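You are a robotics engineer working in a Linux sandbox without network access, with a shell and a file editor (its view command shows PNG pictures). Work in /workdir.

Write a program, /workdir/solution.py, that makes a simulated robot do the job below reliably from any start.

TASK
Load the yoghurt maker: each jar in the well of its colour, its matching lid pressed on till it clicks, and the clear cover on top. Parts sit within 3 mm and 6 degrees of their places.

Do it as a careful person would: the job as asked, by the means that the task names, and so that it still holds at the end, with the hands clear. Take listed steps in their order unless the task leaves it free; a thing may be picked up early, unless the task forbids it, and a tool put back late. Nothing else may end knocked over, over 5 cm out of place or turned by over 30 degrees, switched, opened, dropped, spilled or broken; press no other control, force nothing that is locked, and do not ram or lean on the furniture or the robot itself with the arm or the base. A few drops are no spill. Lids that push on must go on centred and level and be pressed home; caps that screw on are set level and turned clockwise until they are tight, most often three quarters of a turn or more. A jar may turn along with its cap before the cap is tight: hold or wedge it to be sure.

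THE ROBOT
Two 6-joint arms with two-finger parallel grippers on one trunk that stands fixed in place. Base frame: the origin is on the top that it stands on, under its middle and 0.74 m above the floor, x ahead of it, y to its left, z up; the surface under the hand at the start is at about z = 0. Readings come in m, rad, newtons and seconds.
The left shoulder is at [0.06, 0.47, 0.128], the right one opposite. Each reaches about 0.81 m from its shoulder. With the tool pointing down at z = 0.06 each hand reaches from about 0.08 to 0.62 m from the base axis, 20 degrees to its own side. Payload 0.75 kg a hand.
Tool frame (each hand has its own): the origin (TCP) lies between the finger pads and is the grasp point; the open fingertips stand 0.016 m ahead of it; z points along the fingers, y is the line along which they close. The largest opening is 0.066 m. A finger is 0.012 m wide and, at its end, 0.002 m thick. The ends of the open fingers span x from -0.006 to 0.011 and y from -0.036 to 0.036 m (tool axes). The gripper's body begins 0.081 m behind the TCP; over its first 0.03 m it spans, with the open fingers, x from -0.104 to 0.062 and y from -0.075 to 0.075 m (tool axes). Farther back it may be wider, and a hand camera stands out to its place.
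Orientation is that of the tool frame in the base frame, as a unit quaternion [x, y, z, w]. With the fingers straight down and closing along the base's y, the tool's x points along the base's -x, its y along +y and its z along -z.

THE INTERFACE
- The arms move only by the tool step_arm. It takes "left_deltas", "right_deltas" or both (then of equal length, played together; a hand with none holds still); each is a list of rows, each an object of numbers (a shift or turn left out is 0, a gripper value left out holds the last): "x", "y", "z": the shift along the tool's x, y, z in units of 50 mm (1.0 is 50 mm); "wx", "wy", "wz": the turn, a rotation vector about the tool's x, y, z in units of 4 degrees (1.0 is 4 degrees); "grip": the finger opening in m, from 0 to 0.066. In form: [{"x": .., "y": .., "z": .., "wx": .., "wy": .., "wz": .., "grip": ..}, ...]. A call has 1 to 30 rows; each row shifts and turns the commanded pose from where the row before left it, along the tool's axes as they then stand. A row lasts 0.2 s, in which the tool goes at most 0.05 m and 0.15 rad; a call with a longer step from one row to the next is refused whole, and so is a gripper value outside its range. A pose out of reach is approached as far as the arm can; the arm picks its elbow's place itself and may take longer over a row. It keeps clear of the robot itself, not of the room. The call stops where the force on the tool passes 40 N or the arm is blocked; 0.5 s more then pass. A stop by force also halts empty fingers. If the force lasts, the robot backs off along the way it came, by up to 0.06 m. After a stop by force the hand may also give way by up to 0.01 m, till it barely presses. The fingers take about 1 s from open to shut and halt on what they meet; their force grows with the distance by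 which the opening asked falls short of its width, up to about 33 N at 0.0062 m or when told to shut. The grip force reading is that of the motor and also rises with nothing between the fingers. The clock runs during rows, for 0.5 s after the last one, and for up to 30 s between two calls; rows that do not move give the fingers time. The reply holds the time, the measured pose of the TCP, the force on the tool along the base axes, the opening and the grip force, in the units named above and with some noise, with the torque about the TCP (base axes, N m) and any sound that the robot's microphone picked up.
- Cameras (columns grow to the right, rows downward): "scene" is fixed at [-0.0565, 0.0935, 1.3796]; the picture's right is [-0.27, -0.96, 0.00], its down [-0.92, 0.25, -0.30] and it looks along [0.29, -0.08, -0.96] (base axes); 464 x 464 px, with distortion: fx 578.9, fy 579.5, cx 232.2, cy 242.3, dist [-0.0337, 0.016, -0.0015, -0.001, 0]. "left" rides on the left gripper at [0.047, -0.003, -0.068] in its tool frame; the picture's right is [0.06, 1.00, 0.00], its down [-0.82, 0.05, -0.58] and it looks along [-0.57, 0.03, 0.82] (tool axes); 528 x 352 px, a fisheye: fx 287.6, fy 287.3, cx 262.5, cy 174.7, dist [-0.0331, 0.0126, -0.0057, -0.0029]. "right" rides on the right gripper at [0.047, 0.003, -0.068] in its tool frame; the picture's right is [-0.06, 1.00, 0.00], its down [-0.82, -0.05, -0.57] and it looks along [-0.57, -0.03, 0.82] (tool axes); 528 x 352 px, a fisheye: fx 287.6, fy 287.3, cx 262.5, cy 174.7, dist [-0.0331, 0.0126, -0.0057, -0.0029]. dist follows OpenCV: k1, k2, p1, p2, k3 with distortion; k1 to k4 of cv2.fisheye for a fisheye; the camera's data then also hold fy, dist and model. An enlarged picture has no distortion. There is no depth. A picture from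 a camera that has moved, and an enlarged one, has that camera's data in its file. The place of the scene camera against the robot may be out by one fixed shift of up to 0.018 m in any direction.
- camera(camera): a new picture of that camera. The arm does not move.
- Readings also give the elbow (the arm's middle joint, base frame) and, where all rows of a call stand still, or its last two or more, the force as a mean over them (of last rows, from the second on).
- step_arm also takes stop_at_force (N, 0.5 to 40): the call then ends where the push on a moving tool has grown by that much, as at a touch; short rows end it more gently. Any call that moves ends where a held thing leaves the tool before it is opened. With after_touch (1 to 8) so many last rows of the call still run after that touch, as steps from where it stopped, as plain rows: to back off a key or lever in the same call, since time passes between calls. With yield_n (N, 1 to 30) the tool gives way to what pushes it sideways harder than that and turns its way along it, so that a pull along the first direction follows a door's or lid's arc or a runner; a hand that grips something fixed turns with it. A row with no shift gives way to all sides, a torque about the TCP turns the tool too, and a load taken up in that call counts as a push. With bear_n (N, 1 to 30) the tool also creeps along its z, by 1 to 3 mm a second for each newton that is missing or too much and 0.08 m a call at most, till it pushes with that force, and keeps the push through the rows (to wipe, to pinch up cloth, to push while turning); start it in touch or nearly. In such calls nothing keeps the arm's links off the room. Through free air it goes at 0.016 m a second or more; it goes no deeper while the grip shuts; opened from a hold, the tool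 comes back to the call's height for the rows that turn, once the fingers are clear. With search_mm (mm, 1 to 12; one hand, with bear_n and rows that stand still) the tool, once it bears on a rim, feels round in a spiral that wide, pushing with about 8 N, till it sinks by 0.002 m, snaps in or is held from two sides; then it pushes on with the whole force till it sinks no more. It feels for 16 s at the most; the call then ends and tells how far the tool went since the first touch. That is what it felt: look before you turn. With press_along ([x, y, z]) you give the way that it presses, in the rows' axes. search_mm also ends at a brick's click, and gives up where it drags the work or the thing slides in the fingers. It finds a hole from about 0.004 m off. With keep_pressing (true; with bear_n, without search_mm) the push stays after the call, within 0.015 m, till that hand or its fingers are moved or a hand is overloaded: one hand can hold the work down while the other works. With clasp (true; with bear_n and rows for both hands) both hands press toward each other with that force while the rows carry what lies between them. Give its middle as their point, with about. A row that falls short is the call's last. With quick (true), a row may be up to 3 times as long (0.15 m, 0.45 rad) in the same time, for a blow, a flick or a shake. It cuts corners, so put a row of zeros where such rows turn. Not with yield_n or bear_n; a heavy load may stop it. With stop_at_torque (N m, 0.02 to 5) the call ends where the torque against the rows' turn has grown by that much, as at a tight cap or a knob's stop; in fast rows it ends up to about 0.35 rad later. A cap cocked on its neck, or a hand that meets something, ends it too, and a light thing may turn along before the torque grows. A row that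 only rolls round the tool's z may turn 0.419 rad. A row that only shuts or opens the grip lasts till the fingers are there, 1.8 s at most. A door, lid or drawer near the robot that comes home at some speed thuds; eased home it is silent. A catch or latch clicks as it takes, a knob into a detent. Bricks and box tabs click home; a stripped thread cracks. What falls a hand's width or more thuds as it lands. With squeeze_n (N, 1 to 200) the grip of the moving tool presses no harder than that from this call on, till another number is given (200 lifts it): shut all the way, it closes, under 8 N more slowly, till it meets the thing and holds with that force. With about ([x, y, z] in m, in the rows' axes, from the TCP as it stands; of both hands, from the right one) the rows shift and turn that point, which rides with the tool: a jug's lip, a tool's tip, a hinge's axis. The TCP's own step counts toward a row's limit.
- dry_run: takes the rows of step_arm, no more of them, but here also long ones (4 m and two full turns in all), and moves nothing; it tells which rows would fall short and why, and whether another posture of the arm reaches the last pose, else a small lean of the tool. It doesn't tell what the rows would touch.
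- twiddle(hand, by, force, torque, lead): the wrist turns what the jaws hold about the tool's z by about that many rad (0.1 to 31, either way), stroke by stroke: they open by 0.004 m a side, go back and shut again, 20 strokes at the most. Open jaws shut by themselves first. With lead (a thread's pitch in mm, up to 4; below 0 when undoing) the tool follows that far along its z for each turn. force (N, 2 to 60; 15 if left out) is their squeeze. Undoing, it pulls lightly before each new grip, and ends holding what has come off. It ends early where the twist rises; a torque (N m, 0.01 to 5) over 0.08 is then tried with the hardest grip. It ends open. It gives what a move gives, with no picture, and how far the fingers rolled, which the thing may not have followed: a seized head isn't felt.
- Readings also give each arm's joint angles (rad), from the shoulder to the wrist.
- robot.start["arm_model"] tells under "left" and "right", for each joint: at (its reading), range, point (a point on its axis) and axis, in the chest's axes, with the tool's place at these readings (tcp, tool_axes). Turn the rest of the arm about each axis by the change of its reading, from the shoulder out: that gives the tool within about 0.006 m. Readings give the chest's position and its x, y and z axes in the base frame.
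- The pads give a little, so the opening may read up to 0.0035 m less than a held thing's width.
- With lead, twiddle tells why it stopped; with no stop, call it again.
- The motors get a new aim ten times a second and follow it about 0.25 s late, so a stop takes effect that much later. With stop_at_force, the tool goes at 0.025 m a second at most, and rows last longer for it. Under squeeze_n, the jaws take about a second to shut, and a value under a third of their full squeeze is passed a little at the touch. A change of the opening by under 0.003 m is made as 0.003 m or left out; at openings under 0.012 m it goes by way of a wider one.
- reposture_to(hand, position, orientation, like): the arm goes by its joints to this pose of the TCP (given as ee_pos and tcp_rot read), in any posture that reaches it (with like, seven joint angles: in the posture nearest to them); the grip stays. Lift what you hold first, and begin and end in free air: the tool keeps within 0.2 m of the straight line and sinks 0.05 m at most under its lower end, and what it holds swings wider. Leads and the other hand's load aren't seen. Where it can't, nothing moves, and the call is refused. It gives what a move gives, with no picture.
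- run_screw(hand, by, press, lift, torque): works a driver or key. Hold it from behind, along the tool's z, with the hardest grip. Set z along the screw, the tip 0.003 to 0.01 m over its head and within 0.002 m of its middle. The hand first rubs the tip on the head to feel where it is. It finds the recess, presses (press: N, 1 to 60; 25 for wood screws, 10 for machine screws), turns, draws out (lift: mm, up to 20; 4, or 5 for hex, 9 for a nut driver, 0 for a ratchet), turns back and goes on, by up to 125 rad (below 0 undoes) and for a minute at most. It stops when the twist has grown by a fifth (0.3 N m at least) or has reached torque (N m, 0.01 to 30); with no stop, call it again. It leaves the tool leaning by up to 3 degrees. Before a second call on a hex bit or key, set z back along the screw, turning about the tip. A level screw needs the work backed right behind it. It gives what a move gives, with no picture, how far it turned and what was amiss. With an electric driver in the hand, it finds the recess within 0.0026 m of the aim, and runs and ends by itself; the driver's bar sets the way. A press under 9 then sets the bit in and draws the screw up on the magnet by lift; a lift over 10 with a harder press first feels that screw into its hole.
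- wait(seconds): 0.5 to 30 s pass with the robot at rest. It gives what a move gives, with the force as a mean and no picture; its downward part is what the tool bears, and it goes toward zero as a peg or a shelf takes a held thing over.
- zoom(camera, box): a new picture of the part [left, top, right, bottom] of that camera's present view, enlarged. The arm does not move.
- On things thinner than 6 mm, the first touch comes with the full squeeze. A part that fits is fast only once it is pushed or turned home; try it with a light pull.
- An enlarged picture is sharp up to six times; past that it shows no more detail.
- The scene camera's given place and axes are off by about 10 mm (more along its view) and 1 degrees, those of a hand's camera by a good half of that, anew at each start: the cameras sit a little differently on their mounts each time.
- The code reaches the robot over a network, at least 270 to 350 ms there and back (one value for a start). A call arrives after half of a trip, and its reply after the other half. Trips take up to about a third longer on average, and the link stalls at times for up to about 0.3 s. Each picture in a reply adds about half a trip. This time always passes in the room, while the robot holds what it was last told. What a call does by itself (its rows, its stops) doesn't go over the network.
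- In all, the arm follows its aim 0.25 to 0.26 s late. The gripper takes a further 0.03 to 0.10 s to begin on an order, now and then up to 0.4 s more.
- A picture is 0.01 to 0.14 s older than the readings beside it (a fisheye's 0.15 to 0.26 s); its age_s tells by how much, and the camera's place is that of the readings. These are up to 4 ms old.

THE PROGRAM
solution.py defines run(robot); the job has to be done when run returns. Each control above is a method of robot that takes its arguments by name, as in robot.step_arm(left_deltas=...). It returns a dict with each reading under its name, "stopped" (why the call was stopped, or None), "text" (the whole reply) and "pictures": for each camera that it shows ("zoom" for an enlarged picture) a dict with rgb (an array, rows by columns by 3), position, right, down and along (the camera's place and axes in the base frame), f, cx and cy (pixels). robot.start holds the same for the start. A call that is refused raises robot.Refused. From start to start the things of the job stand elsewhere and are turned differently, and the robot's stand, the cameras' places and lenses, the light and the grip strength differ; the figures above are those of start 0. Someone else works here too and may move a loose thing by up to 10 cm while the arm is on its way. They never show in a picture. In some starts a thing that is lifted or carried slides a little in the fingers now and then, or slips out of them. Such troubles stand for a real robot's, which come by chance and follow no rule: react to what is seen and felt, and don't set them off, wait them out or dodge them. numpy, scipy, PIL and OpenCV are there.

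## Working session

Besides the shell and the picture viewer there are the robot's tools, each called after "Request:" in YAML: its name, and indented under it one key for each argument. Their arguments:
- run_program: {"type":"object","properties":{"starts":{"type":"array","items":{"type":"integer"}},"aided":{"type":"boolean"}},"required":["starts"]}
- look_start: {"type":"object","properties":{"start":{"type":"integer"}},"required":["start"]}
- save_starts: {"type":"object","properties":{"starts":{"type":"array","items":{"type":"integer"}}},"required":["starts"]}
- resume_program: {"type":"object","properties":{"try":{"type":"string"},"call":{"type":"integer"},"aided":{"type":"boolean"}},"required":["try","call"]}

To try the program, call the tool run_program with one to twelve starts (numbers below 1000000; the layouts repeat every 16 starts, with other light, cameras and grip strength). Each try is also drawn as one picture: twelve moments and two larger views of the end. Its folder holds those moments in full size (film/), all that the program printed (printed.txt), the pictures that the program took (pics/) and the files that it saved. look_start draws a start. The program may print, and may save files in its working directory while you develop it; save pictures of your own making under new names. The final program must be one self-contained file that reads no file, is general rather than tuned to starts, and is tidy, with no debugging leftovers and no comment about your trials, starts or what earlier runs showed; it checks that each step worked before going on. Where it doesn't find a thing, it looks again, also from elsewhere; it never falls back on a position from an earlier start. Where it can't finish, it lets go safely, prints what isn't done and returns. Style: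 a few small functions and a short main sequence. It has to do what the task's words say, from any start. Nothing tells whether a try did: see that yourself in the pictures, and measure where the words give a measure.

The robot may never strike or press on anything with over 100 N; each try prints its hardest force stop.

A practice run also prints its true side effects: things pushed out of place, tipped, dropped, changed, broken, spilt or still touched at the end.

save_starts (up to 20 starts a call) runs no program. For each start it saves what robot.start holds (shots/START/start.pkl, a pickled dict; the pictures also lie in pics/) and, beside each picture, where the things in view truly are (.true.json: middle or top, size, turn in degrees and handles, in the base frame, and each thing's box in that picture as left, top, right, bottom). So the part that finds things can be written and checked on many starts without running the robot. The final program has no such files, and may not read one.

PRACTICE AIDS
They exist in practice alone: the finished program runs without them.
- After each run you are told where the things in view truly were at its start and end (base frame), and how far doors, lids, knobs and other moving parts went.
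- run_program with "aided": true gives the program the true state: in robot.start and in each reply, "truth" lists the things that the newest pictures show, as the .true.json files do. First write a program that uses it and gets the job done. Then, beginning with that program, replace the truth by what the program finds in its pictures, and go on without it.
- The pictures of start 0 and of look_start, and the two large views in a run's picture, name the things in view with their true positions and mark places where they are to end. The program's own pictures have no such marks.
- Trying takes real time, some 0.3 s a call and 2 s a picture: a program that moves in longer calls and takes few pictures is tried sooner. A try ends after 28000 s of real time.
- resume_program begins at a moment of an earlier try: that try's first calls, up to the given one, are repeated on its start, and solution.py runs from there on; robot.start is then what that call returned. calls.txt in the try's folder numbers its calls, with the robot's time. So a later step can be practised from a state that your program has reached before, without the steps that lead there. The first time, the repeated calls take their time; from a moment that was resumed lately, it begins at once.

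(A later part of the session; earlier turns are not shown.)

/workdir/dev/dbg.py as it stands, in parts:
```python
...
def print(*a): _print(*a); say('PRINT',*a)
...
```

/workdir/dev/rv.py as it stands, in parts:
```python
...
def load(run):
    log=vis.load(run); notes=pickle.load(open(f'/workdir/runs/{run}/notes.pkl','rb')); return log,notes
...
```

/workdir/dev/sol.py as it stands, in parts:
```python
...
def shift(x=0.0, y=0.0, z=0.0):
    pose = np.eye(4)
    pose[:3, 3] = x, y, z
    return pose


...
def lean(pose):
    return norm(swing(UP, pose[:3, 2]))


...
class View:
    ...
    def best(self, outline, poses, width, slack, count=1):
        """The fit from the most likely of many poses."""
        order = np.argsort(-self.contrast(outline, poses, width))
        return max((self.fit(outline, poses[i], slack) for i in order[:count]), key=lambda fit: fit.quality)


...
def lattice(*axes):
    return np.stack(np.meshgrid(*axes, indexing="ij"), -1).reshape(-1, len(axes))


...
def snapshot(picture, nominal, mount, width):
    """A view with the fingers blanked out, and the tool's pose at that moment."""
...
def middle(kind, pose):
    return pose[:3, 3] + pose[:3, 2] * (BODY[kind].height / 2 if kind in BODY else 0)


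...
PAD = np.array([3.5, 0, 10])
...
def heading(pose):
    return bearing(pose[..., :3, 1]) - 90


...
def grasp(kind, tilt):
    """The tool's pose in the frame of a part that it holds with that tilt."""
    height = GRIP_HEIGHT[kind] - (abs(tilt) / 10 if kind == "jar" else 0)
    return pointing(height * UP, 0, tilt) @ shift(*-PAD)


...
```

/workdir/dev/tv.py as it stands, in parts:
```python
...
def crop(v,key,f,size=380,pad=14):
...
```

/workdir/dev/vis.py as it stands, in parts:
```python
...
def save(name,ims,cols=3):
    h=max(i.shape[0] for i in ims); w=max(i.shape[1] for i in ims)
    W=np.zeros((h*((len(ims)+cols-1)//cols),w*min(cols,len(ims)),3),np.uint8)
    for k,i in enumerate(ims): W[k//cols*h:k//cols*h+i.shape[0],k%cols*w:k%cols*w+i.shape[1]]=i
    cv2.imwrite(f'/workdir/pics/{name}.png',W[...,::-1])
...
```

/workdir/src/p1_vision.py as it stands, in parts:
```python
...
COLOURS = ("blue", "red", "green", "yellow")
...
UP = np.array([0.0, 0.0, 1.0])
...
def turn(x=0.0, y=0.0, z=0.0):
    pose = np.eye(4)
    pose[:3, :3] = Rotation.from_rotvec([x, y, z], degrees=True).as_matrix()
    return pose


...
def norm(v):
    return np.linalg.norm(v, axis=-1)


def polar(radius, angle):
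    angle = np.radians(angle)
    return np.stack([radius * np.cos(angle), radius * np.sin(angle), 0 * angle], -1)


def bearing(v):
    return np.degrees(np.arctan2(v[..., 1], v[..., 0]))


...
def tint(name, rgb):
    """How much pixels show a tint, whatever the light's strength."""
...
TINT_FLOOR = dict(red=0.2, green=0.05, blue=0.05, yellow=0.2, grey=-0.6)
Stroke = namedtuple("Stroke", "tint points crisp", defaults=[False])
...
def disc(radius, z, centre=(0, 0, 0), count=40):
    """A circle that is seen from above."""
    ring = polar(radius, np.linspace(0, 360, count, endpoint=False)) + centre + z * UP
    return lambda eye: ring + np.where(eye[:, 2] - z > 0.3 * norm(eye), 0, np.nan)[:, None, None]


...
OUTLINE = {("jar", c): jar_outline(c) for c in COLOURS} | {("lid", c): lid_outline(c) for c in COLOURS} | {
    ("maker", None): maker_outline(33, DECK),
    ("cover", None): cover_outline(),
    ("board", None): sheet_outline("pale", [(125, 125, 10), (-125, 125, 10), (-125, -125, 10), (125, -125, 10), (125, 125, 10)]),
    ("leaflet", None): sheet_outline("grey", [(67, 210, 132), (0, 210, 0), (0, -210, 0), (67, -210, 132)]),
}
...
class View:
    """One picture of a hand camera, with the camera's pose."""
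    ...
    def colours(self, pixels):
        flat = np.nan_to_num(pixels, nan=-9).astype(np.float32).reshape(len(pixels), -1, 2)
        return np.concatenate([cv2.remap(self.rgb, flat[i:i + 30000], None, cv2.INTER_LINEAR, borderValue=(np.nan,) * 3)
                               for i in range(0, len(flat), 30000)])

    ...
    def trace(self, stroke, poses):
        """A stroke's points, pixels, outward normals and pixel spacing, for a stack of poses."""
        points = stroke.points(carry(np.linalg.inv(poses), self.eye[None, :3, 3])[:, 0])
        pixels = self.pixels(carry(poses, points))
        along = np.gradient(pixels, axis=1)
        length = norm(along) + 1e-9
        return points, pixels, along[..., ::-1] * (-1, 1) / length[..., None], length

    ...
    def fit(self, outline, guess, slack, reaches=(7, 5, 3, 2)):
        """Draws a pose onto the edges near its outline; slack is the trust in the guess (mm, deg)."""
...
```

```bash
cd /workdir && python - <<'EOF'
import sys; sys.path.insert(0,'/workdir/dev')
from tv import *
A={(2,'blue'):(85,90),(5,'red'):(3,48),(7,'blue'):(95,90),(8,'blue'):(-4,90),(9,'blue'):(86,90),(11,'blue'):(-16,90),(12,'yellow'):(98,90),(13,'blue'):(80,90),(14,'blue'):(3,90)}
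pickle.dump({k:(turn(z=b)@turn(y=t))[:3,2] for k,(b,t) in A.items()},open('dev/axes.pkl','wb'))
EOF
cat > dev/x1.py <<'EOF'
def wall(radius, start, end, count=12, least=-1):
    across, z = np.linspace(start, end, count).T
    def points(eye):
        out = norm(eye[:, :2])
        half = np.degrees(np.arccos(np.minimum(1, radius / (out + 1e-9))))
        seen = np.where(out - radius > least * norm(eye - z.mean() * UP), 0, np.nan)
        return polar(radius, bearing(eye)[:, None] + half[:, None] * across) + (z + seen[:,None])[..., None] * UP
    return points
def path(name, radius, corners, least):
    return [Stroke(name, wall(radius, a, b, 16 if a[1] == b[1] else 6, least)) for a, b in zip(corners, corners[1:])]
def JO(c,V):
    label=path(c,25.2,[(-1, 28), (1, 28), (1, 54), (-1, 54), (-1, 28)],.06)
    o=[Stroke("grey", disc(20.3, 68), True)]+label
    if 'b' in V: o+=[Stroke('grey',wall(22.7,(-.9,4.5),(.9,4.5),16,.1))]
    if 's' in V: o+=[Stroke('grey',wall(22.7,(-1,26),(-1,5),6,.4)),Stroke('grey',wall(22.7,(1,5),(1,26),6,.4))]
    if 't' in V:
        w=wall(20.3,(.9,68),(-.9,68),14,.3)
        o+=[Stroke('grey',lambda eye:w(eye)+np.where(eye[:,2]-68<.1*norm(eye),0,np.nan)[:,None,None])]
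    return o
def setj(V):
    for c in COLOURS: OUTLINE['jar',c]=JO(c,V)
EOF
python dev/bs.py; for V in b bs bt bst; do echo $V; X="exec(open('dev/x1.py').read());setj('$V')" python dev/bs.py; done
```

```text
lying 15 right q [32.8 36.2 49.8] wrong q [14.2 36.2 38.5] ratio% [ 66.3  66.5  90.9 105.3] ['start7', 'start8']
upright 22 right q [27.  34.  44.6] wrong q [ 1.1  8.8 26.8] ratio% [10.3 34.1 36.4 63. ] []
b
lying 15 right q [ 0.  31.4 37.6] wrong q [27.4 34.5 35.4] ratio% [   94.6    96.2   110.2 34911. ] ['start28', 'start29', 'start43', 'start7', 'start11', 'start8']
upright 22 right q [24.8 34.1 46.9] wrong q [ 1.3  8.7 26.5] ratio% [ 7.3 37.3 39.7 64.9] []
bs
lying 15 right q [43.2 43.8 50.8] wrong q [ 0.  34.4 43.3] ratio% [59.6 69.2 80.9 86.3] ['start29', 'start7']
upright 22 right q [27.4 31.5 39. ] wrong q [ 0.4  3.6 22.1] ratio% [ 9.1  9.3 41.9 55.4] []
bt
lying 15 right q [41.  42.1 49. ] wrong q [ 8.8 33.6 34.5] ratio% [57.1 57.1 64.7 83.9] ['start8']
upright 22 right q [30.8 34.1 46.9] wrong q [ 0.6  3.6 26.5] ratio% [ 7.3  8.3 39.7 64.9] []
bst
lying 15 right q [47.7 49.  55.2] wrong q [ 0.  37.7 40.3] ratio% [60.3 63.  68.7 71.4] []
upright 22 right q [27.4 31.5 39.1] wrong q [ 0.1  3.6 22.1] ratio% [ 9.1  9.3 41.9 55.4] []
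```

```bash
cd /workdir && cat > dev/bh.py <<'EOF'
"""in-hand benchmark: X='code' python dev/bh.py kind"""
import sys; sys.path.insert(0,'/workdir/dev')
from rv import *
import sol
from multiprocessing import Pool
def slid(hold):
    return np.array([shift(*PAD)@turn(y=p)@shift(x,0,z)@shift(*-PAD)@hold for p,x,z in lattice(np.arange(-24,25,3),np.arange(-8,9,2),np.arange(-10,11,2))])
sol.slid=slid; sol.COUNT=3; sol.W=2; sol.SL=(2,3)
def hold_fit(v,key,hold):
    return v.best(OUTLINE[key],v.tool@slid(hold),W,SL,COUNT)
sol.hold_fit=hold_fit
exec(os.environ.get('X',''),sol.__dict__); globals().update({k:v for k,v in sol.__dict__.items() if k[0]!='_'})
B=[b for b in pickle.load(open('/workdir/dev/bench.pkl','rb')) if b['key'][0]==sys.argv[1] and b['lean']<16]
def unpack(p,cam):
    p=dict(p); p['rgb']=cv2.imdecode(p['rgb'],1); v=snapshot(p,*cam); v.pic=p; return v
def job(j):
    b=B[j]; v=unpack(b['pic'],b['cam']); key=b['key']; f=hold_fit(v,key,np.linalg.inv(grasp(key[0],b['tilt'])))
    e=turn(z=-heading(v.tool))[:3,:3]@(middle(key[0],f.pose)-b['centre'])
    return np.r_[e,lean(np.linalg.inv(b['M'])@f.pose)-b['lean'],100*f.support,100*f.quality],f
if __name__=='__main__':
    RR=Pool(2).map(job,range(len(B))); R=np.array([r[0] for r in RR]); T=np.array([b['tilt'] for b in B]); H=np.array([b['h'] for b in B])
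    for name,m in (('t<10 out',(T<10)&(H>15)),('t>=10 out',(T>=10)&(H>15)),('t<10 in',(T<10)&(H<=15)),('t>=10 in',(T>=10)&(H<=15))):
        r=R[m]; print(name.ljust(10),len(r),'med',np.median(r[:,:4],0),'|90|',np.percentile(abs(r[:,:4]),90,0),'max',abs(r[:,:4]).max(0),'s',np.percentile(r[:,4],[0,10,50]),'q',np.percentile(r[:,5],[0,50]))
    if '-v' in sys.argv:
        bad=np.argsort(-(norm(R[:,:3])+abs(R[:,3]))*(T>=int(os.environ.get('T',10))))[:6]; ims=[]
        for j in bad:
            b=B[j]; print(b['run'],b['i'],b['tilt'],b['lean'],int(b['h']),R[j]); ims.append(crop(unpack(b['pic'],b['cam']),b['key'],RR[j][1],450))
        vis.save('x',ims,3)
EOF
time python dev/bh.py jar;  X="exec(open('dev/x1.py').read());setj('bst')" python dev/bh.py jar -v
```

```text
t<10 out   186 med [-1.  -0.2  0.1  0.6] |90| [7.8 1.2 6.8 6.7] max [13.3  4.1 12.4 23.5] s [27.3 38.9 56.3] q [ 1.7 12.9]
t>=10 out  95 med [-0.5  0.1  0.4  0.1] |90| [1.7 0.9 3.8 9.4] max [ 4.8  2.5  8.5 21. ] s [37.6 56.8 74.1] q [ 7.5 32.3]
t<10 in    20 med [-0.7  0.3  0.5  0.2] |90| [8.2 1.2 7.1 2.2] max [12.3  1.4 10.1 15. ] s [25.8 40.1 59.2] q [ 6.  16.8]
t>=10 in   5 med [-0.2  0.6  0.4  0.4] |90| [0.9 1.  0.5 0.6] max [1.  1.1 0.5 0.7] s [60.5 60.9 65.1] q [16. 21.]
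t<10 out   186 med [-1.  -0.1 -0.   0.8] |90| [7.1 1.2 7.5 6.2] max [13.5  3.4 10.9 15.3] s [25.3 38.3 51.2] q [ 1.  11.3]
t>=10 out  95 med [-0.   0.1  0.  -0. ] |90| [1.8 0.9 1.2 1.2] max [ 4.5  2.5 12.3 18.9] s [31.8 64.7 74.7] q [ 3.6 34.5]
t<10 in    20 med [-6.   0.2  0.5  1.2] |90| [9.1 1.6 7.6 5.2] max [ 9.5  2.8  9.5 16.8] s [23.4 25.1 33.7] q [3.6 9. ]
t>=10 in   5 med [0.1 0.6 0.2 0.3] |90| [0.6 0.9 0.3 0.6] max [0.6 1.1 0.3 0.6] s [63.1 64.7 67.8] q [22.5 26. ]
014_start13 205 15 2 37 [ 3.4 -0.4  4.2 18.4 44.1 14.9]
014_start3 38 15 1 37 [-2.3 -0.   3.9 18.9 46.1  7.3]
013_start7 192 10 2 19 [-3.6  0.2 12.3  8.9 51.  18.6]
014_start9 92 10 0 43 [-1.9 -0.1  3.2 13.5 53.4  3.6]
014_start9 245 10 1 18 [-4.3  0.1 12.3  4.1 45.8 17.2]
014_start12 167 15 2 16 [ 1.1  0.2 -6.8  0.7 31.8  7.4]
real	0m26.178s
user	0m46.224s
sys	0m0.330s
```

View /workdir/pics/x.png

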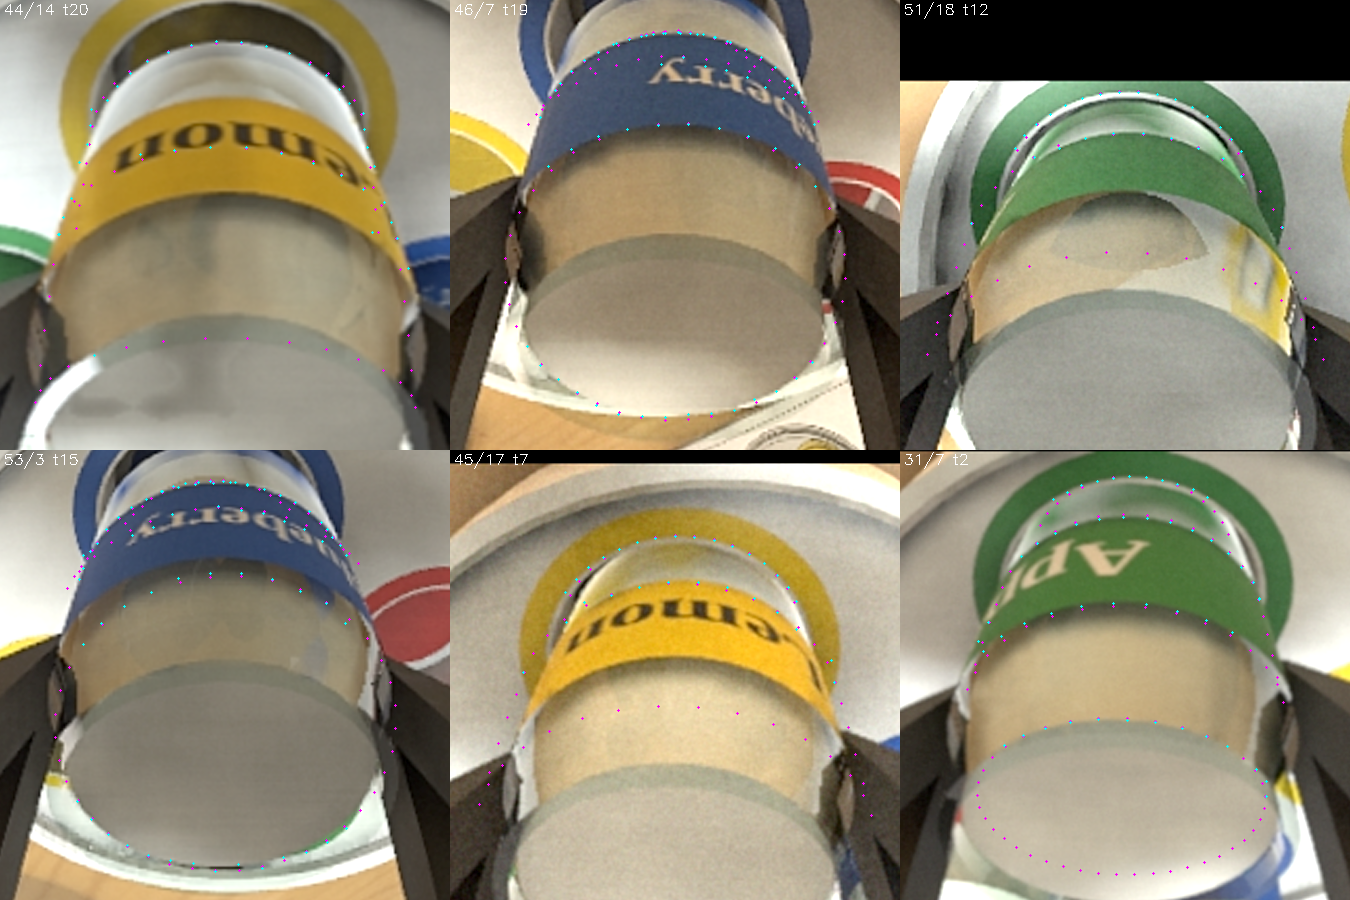

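```bash
cd /workdir && cat >> dev/x1.py <<'EOF'
UNS=0
def contrast(self, outline, poses, width):
    agree, seen = {}, {}
    for stroke in outline:
        _, pixels, normal, length = self.trace(stroke, poses)
        a,b=(self.colours(pixels + s * width * normal) for s in (-1, 1))
        fall = tint(stroke.tint,a) - np.maximum(tint(stroke.tint,b), TINT_FLOOR.get(stroke.tint, -9))
        if stroke.crisp and UNS: fall=np.maximum(fall,UNS*norm(np.log((a+12)/(b+12))))
        weight, group = np.minimum(length, 3), stroke.tint in COLOURS
        agree[group] = agree.get(group, 0) + np.nansum(np.clip(fall / 0.25, -0.5, 1) * weight, 1)
        seen[group] = seen.get(group, 10) + np.nansum(np.where(np.isnan(fall), 0.4, 1) * weight, 1)
    return np.prod([np.maximum(agree[g] / seen[g], 0.01) for g in agree], 0) ** (1 / len(agree))
View.contrast=contrast
EOF
for o in "W=4" "W=4;UNS=.5" "W=6;UNS=.5" "W=4;UNS=1;COUNT=5"; do echo $o; X="exec(open('dev/x1.py').read());setj('bst');$o" python dev/bh.py jar | cut -c1-170; done; X="exec(open('dev/x1.py').read());setj('bst');UNS=.5" python dev/bs.py
```

```text
W=4
t<10 out   186 med [-1.1 -0.1  0.   1. ] |90| [7.9 1.3 7.1 6. ] max [13.5  3.4 10.  15.3] s [19.5 36.1 50. ] q [ 1. 10.]
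t>=10 out  95 med [-0.1  0.1  0.  -0.1] |90| [1.8 0.9 1.9 2.5] max [ 5.2  2.5 12.3 18.4] s [32.5 58.2 74.7] q [ 5.5 34.4]
t<10 in    20 med [-8.1  0.3 -1.2  1.6] |90| [9.6 1.3 9.2 3.3] max [10.5  2.4  9.7 11.1] s [20.3 23.2 28.6] q [2.7 7.5]
t>=10 in   5 med [0.2 0.6 0.2 0.4] |90| [1.1 0.9 0.5 1.9] max [1.4 1.1 0.6 2.8] s [41.9 51.8 67.1] q [12.2 26. ]
W=4;UNS=.5
t<10 out   186 med [-0.5 -0.1 -0.1  1.6] |90| [9.2 1.5 8.3 8.1] max [16.5  3.5 16.8 19.1] s [16.7 35.5 48.9] q [ 0.9 15.3]
t>=10 out  95 med [-0.2  0.1  0.2  0.2] |90| [ 2.6  0.9  2.8 14.1] max [11.5  2.5  8.4 25. ] s [22.7 50.9 74.1] q [ 4.2 41.3]
t<10 in    20 med [-0.9  0.1  4.2  1.6] |90| [8.7 1.2 7.9 5. ] max [ 9.3  1.7 10.4  7.5] s [31.  31.9 46.9] q [ 7.4 17.5]
t>=10 in   5 med [0.2 0.6 0.2 0.4] |90| [ 2.   0.9  3.9 10.1] max [ 2.5  1.1  6.1 15. ] s [41.9 43.8 67.1] q [15.7 32.4]
W=6;UNS=.5
t<10 out   186 med [-0.5 -0.1  0.6  1.9] |90| [9.  1.5 7.9 8.8] max [13.9  3.9 13.2 19.8] s [17.8 33.8 47. ] q [ 1.1 14.6]
t>=10 out  95 med [-0.1  0.1  0.2  0.1] |90| [ 2.5  0.9  2.9 14.7] max [ 7.9  2.5  6.8 25. ] s [22.7 49.7 74.1] q [ 2.  40.7]
t<10 in    20 med [-4.1  0.3  1.2  2.9] |90| [7.4 1.2 8.  8.5] max [10.1  1.7  9.9 18.7] s [27.3 35.1 47.1] q [ 3.3 16.2]
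t>=10 in   5 med [0.1 0.6 0.2 0.3] |90| [0.6 0.9 0.3 0.6] max [0.6 1.1 0.3 0.6] s [61.9 63.8 67.1] q [29.7 35.3]
W=4;UNS=1;COUNT=5
t<10 out   186 med [-0.5 -0.1  0.   1.8] |90| [9.  1.4 7.7 8. ] max [13.5  3.4 16.8 15.3] s [19.5 36.9 50.6] q [ 1.3 18.6]
t>=10 out  95 med [-0.2  0.1  0.1  0.2] |90| [ 2.3  0.9  4.2 13.3] max [ 4.5  2.5  9.4 17.5] s [40.2 54.6 74.4] q [12.9 43.2]
t<10 in    20 med [-1.1  0.1  5.9  1.6] |90| [8.9 1.2 8.8 4.8] max [ 9.3  1.7 14.4  6. ] s [32.4 34.7 46.5] q [ 9.7 22.4]
t>=10 in   5 med [0.2 0.6 0.2 0.4] |90| [1.1 0.9 0.5 1.9] max [1.4 1.1 0.6 2.8] s [41.9 51.9 67.9] q [16.4 36.5]
lying 15 right q [47.7 49.  55.2] wrong q [17.7 37.6 40.3] ratio% [60.3 63.  68.7 71.4] []
upright 22 right q [28.9 34.6 42.8] wrong q [ 0.7 10.9 22.1] ratio% [15.9 25.7 43.8 50.9] []
```

```bash
cd /workdir && cat >> dev/x1.py <<'EOF'
RE=(7,5,3,2)
def hold_fit2(v,key,hold):
    O=OUTLINE[key]; P=v.tool@slid(hold); order=np.argsort(-v.contrast([s for s in O if s.tint in COLOURS],P,W))
    return max((v.fit(O,P[i],SL,RE) for i in order[:COUNT]),key=lambda f:f.support)
EOF
for o in "W=2" "W=3" "W=3;COUNT=6" "W=3;COUNT=6;SL=(4,6)"; do echo $o; X="exec(open('dev/x1.py').read());setj('bst');hold_fit=hold_fit2;$o" python dev/bh.py jar -v | cut -c1-170 | head -8 | grep -v "t<10"; done
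```

```text
W=2
t>=10 out  95 med [0.1 0.1 0.2 0.1] |90| [ 6.7  0.9  2.2 23.1] max [12.3  2.5 13.3 25.4] s [25.9 34.9 73.6] q [ 0.3 30.3]
t>=10 in   5 med [-0.7  1.1  0.2  0.3] |90| [ 5.8  1.5  6.  15.9] max [ 7.5  1.6  6.9 16.2] s [46.9 51.6 61.9] q [ 0.6 22. ]
013_start7 139 15 2 29 [ 4.6 -0.6 13.3 24.2 40.9  0.4]
013_start7 145 15 0 31 [11.  -0.7  0.8 23.7 34.7  1.5]
013_start7 137 15 1 46 [ 9.9 -0.5  2.7 24.5 28.1  0.3]
014_start11 214 15 1 27 [ 5.  -0.4  8.1 25.  53.6  0.5]
W=3
t>=10 out  95 med [0.4 0.1 0.2 0.3] |90| [ 8.3  0.9  4.8 24.2] max [12.3  2.5 13.3 25.6] s [25.9 34.7 72.9] q [ 0.3 27.6]
t>=10 in   5 med [-0.7  1.1  0.1  0.4] |90| [ 4.5  1.5  2.9 15.4] max [ 5.4  1.6  4.7 15.4] s [41.7 43.8 62.4] q [ 3.8 22.5]
013_start7 139 15 2 29 [ 4.6 -0.6 13.3 24.2 40.9  0.4]
013_start7 145 15 0 31 [11.  -0.7  0.8 23.7 34.7  1.5]
013_start7 137 15 1 46 [ 9.9 -0.5  2.7 24.5 28.1  0.3]
014_start11 214 15 1 27 [ 5.  -0.4  8.1 25.  53.6  0.5]
W=3;COUNT=6
t>=10 out  95 med [-0.   0.1  0.   0. ] |90| [1.6 0.9 1.2 1.3] max [11.8  2.5  5.8 23.9] s [34.8 65.7 75.3] q [ 0.3 34. ]
t>=10 in   5 med [0.1 0.6 0.2 0.4] |90| [0.6 0.9 0.2 0.6] max [0.7 1.1 0.2 0.6] s [62.4 63.8 67.8] q [22.3 25.8]
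013_start7 192 10 2 19 [-11.8  -1.3  -3.   23.2  39.6   2.8]
013_start7 143 15 1 26 [ 8.5 -0.5  5.8 23.5 34.8  0.3]
014_start9 245 10 1 18 [ 6.6  0.8  1.3 23.9 58.1  0.6]
014_start13 207 15 2 25 [-1.4 -0.2  2.1 17.2 64.4 28.4]
W=3;COUNT=6;SL=(4,6)
t>=10 out  95 med [-0.1  0.1  0.   0. ] |90| [1.6 0.9 1.2 1.3] max [11.6  2.5  2.4 21.7] s [42.  66.4 75.6] q [ 3.  34.1]
t>=10 in   5 med [0.1 0.6 0.2 0.3] |90| [0.6 0.9 0.3 0.6] max [0.7 1.1 0.3 0.7] s [64.3 64.5 66.7] q [22.8 25.2]
013_start7 192 10 2 19 [-11.6  -1.1  -1.3  21.7  42.    3. ]
014_start13 207 15 2 25 [-1.6 -0.3  2.4 17.4 65.8 28.8]
014_start9 245 10 1 18 [-1.7  0.6  2.2 13.2 47.8  3.7]
014_start9 106 10 0 29 [-1.3 -0.4  2.  13.3 58.9  4. ]
```

View /workdir/pics/x.png

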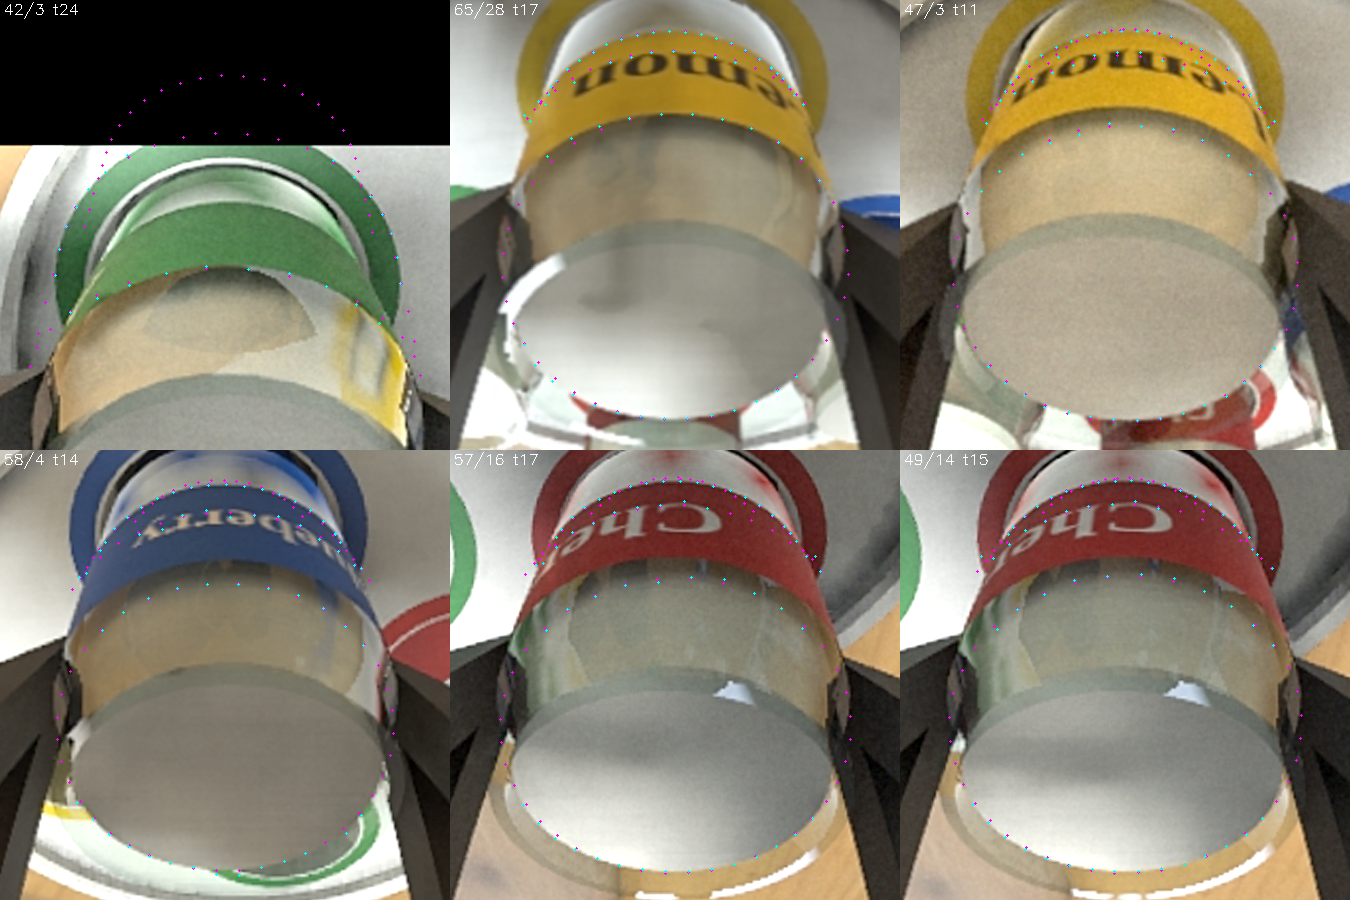

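```bash
cd /workdir && cat >> dev/x1.py <<'EOF'
PEN=0.2
def evidence(self, outline, poses, width):
    total=0
    for stroke in outline:
        _, pixels, normal, length = self.trace(stroke, poses)
        a,b=(self.colours(pixels + s * width * normal) for s in (-1, 1))
        fall = tint(stroke.tint,a) - np.maximum(tint(stroke.tint,b), TINT_FLOOR.get(stroke.tint, -9))
        if stroke.crisp and UNS: fall=np.maximum(fall,UNS*norm(np.log((a+12)/(b+12))))
        total=total+np.nansum((np.clip(fall / 0.25, -0.5, 1)-PEN) * np.minimum(length, 3), 1)
    return total
def hold_fit3(v,key,hold):
    O=OUTLINE[key]; P=v.tool@slid(hold); order=np.argsort(-evidence(v,O,P,W))
    return max((v.fit(O,P[i],SL,RE) for i in order[:COUNT]),key=lambda f:f.support)
def near(hold,a=9):
    return np.array([shift(*PAD)@turn(y=p)@shift(x,0,z)@shift(*-PAD)@hold for p,x,z in lattice(np.arange(-a,a+1,3),np.arange(-8,9,2),np.arange(-10,11,2))])
EOF
for o in "W=3" "W=3;UNS=1" "W=3;UNS=1;PEN=0" "W=3;slid=near" "W=3;slid=near;UNS=1" "W=3;slid=near;hold_fit=hold_fit2" "W=3;slid=near;hold_fit=lambda v,k,h:v.best(OUTLINE[k],v.tool@near(h),3,SL,3)"; do echo $o; X="exec(open('dev/x1.py').read());setj('bst');hold_fit=hold_fit3;SL=(4,6);$o" python dev/bh.py jar | cut -c1-170 | grep -v " in  "; done
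```

```text
W=3
t<10 out   186 med [-1.2 -0.1  0.3  4. ] |90| [ 8.9  1.6  8.6 14.8] max [13.1  4.1 19.6 22.2] s [25.3 38.  51.4] q [0.5 4.9]
t>=10 out  95 med [-0.   0.1  0.  -0.1] |90| [1.6 0.9 0.8 0.9] max [ 5.   2.5 12.3 14.7] s [41.7 68.7 75.6] q [ 3.  34.4]
W=3;UNS=1
t<10 out   186 med [-0.4 -0.1  0.2  2.8] |90| [ 8.1  1.5  5.6 15.8] max [12.2  4.5 18.9 23.6] s [31.5 43.3 58.7] q [ 3.2 16.2]
t>=10 out  95 med [-0.1  0.1  0.  -0. ] |90| [1.6 0.9 1.  1.3] max [ 4.5  2.5  7.8 15. ] s [42.  67.  75.6] q [13.6 43.9]
W=3;UNS=1;PEN=0
t<10 out   186 med [-1.2 -0.  -0.   1.2] |90| [8.9 1.6 7.4 6.1] max [12.6  4.4 20.  23.3] s [25.3 39.5 53.4] q [ 2.8 17.6]
t>=10 out  95 med [-0.1  0.1  0.  -0.1] |90| [1.6 0.9 0.9 1. ] max [ 4.5  2.5  7.8 15. ] s [41.6 67.8 75.6] q [13.1 44.3]
W=3;slid=near
t<10 out   186 med [-1.2 -0.2 -0.   1.7] |90| [8.8 1.5 7.3 7.4] max [12.7  4.6 19.6 12. ] s [25.3 38.1 51.6] q [0.4 7.6]
t>=10 out  95 med [-0.   0.1  0.  -0.1] |90| [1.5 0.9 0.9 0.8] max [ 5.   2.5 12.3  4.7] s [41.7 68.7 75.6] q [10.2 34.4]
W=3;slid=near;UNS=1
t<10 out   186 med [-0.7 -0.1  0.1  1.8] |90| [8.2 1.4 5.8 8.1] max [11.2  5.5 20.  12.1] s [31.5 43.3 58. ] q [ 3.2 17.1]
t>=10 out  95 med [-0.   0.1 -0.  -0.1] |90| [1.5 0.9 0.9 0.8] max [4.5 2.5 4.3 3.1] s [40.7 68.1 75.6] q [11.4 44.7]
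W=3;slid=near;hold_fit=hold_fit2
t<10 out   186 med [-0.8 -0.1 -0.5  1.2] |90| [10.1  1.6  9.4  6.1] max [13.   4.3 20.  12. ] s [29.7 37.6 52.7] q [0.5 3.6]
t>=10 out  95 med [-0.   0.1 -0.  -0.1] |90| [1.5 0.9 0.9 0.8] max [4.5 2.5 2.2 1.7] s [62.9 68.9 75.3] q [10.3 34.4]
W=3;slid=near;hold_fit=lambda v,k,h:v.best(OUTLINE[k],v.tool@near(h),3,SL,3)
t<10 out   186 med [-1.3 -0.1  0.2  0.7] |90| [7.1 1.5 7.4 5.5] max [13.8  3.9 17.2 11.7] s [30.5 37.2 52.8] q [ 1.  10.5]
t>=10 out  95 med [-0.   0.1  0.  -0.1] |90| [1.6 0.9 0.9 0.8] max [ 9.9  2.5 18.2  4.2] s [38.9 67.6 75.6] q [11.2 34.4]
```

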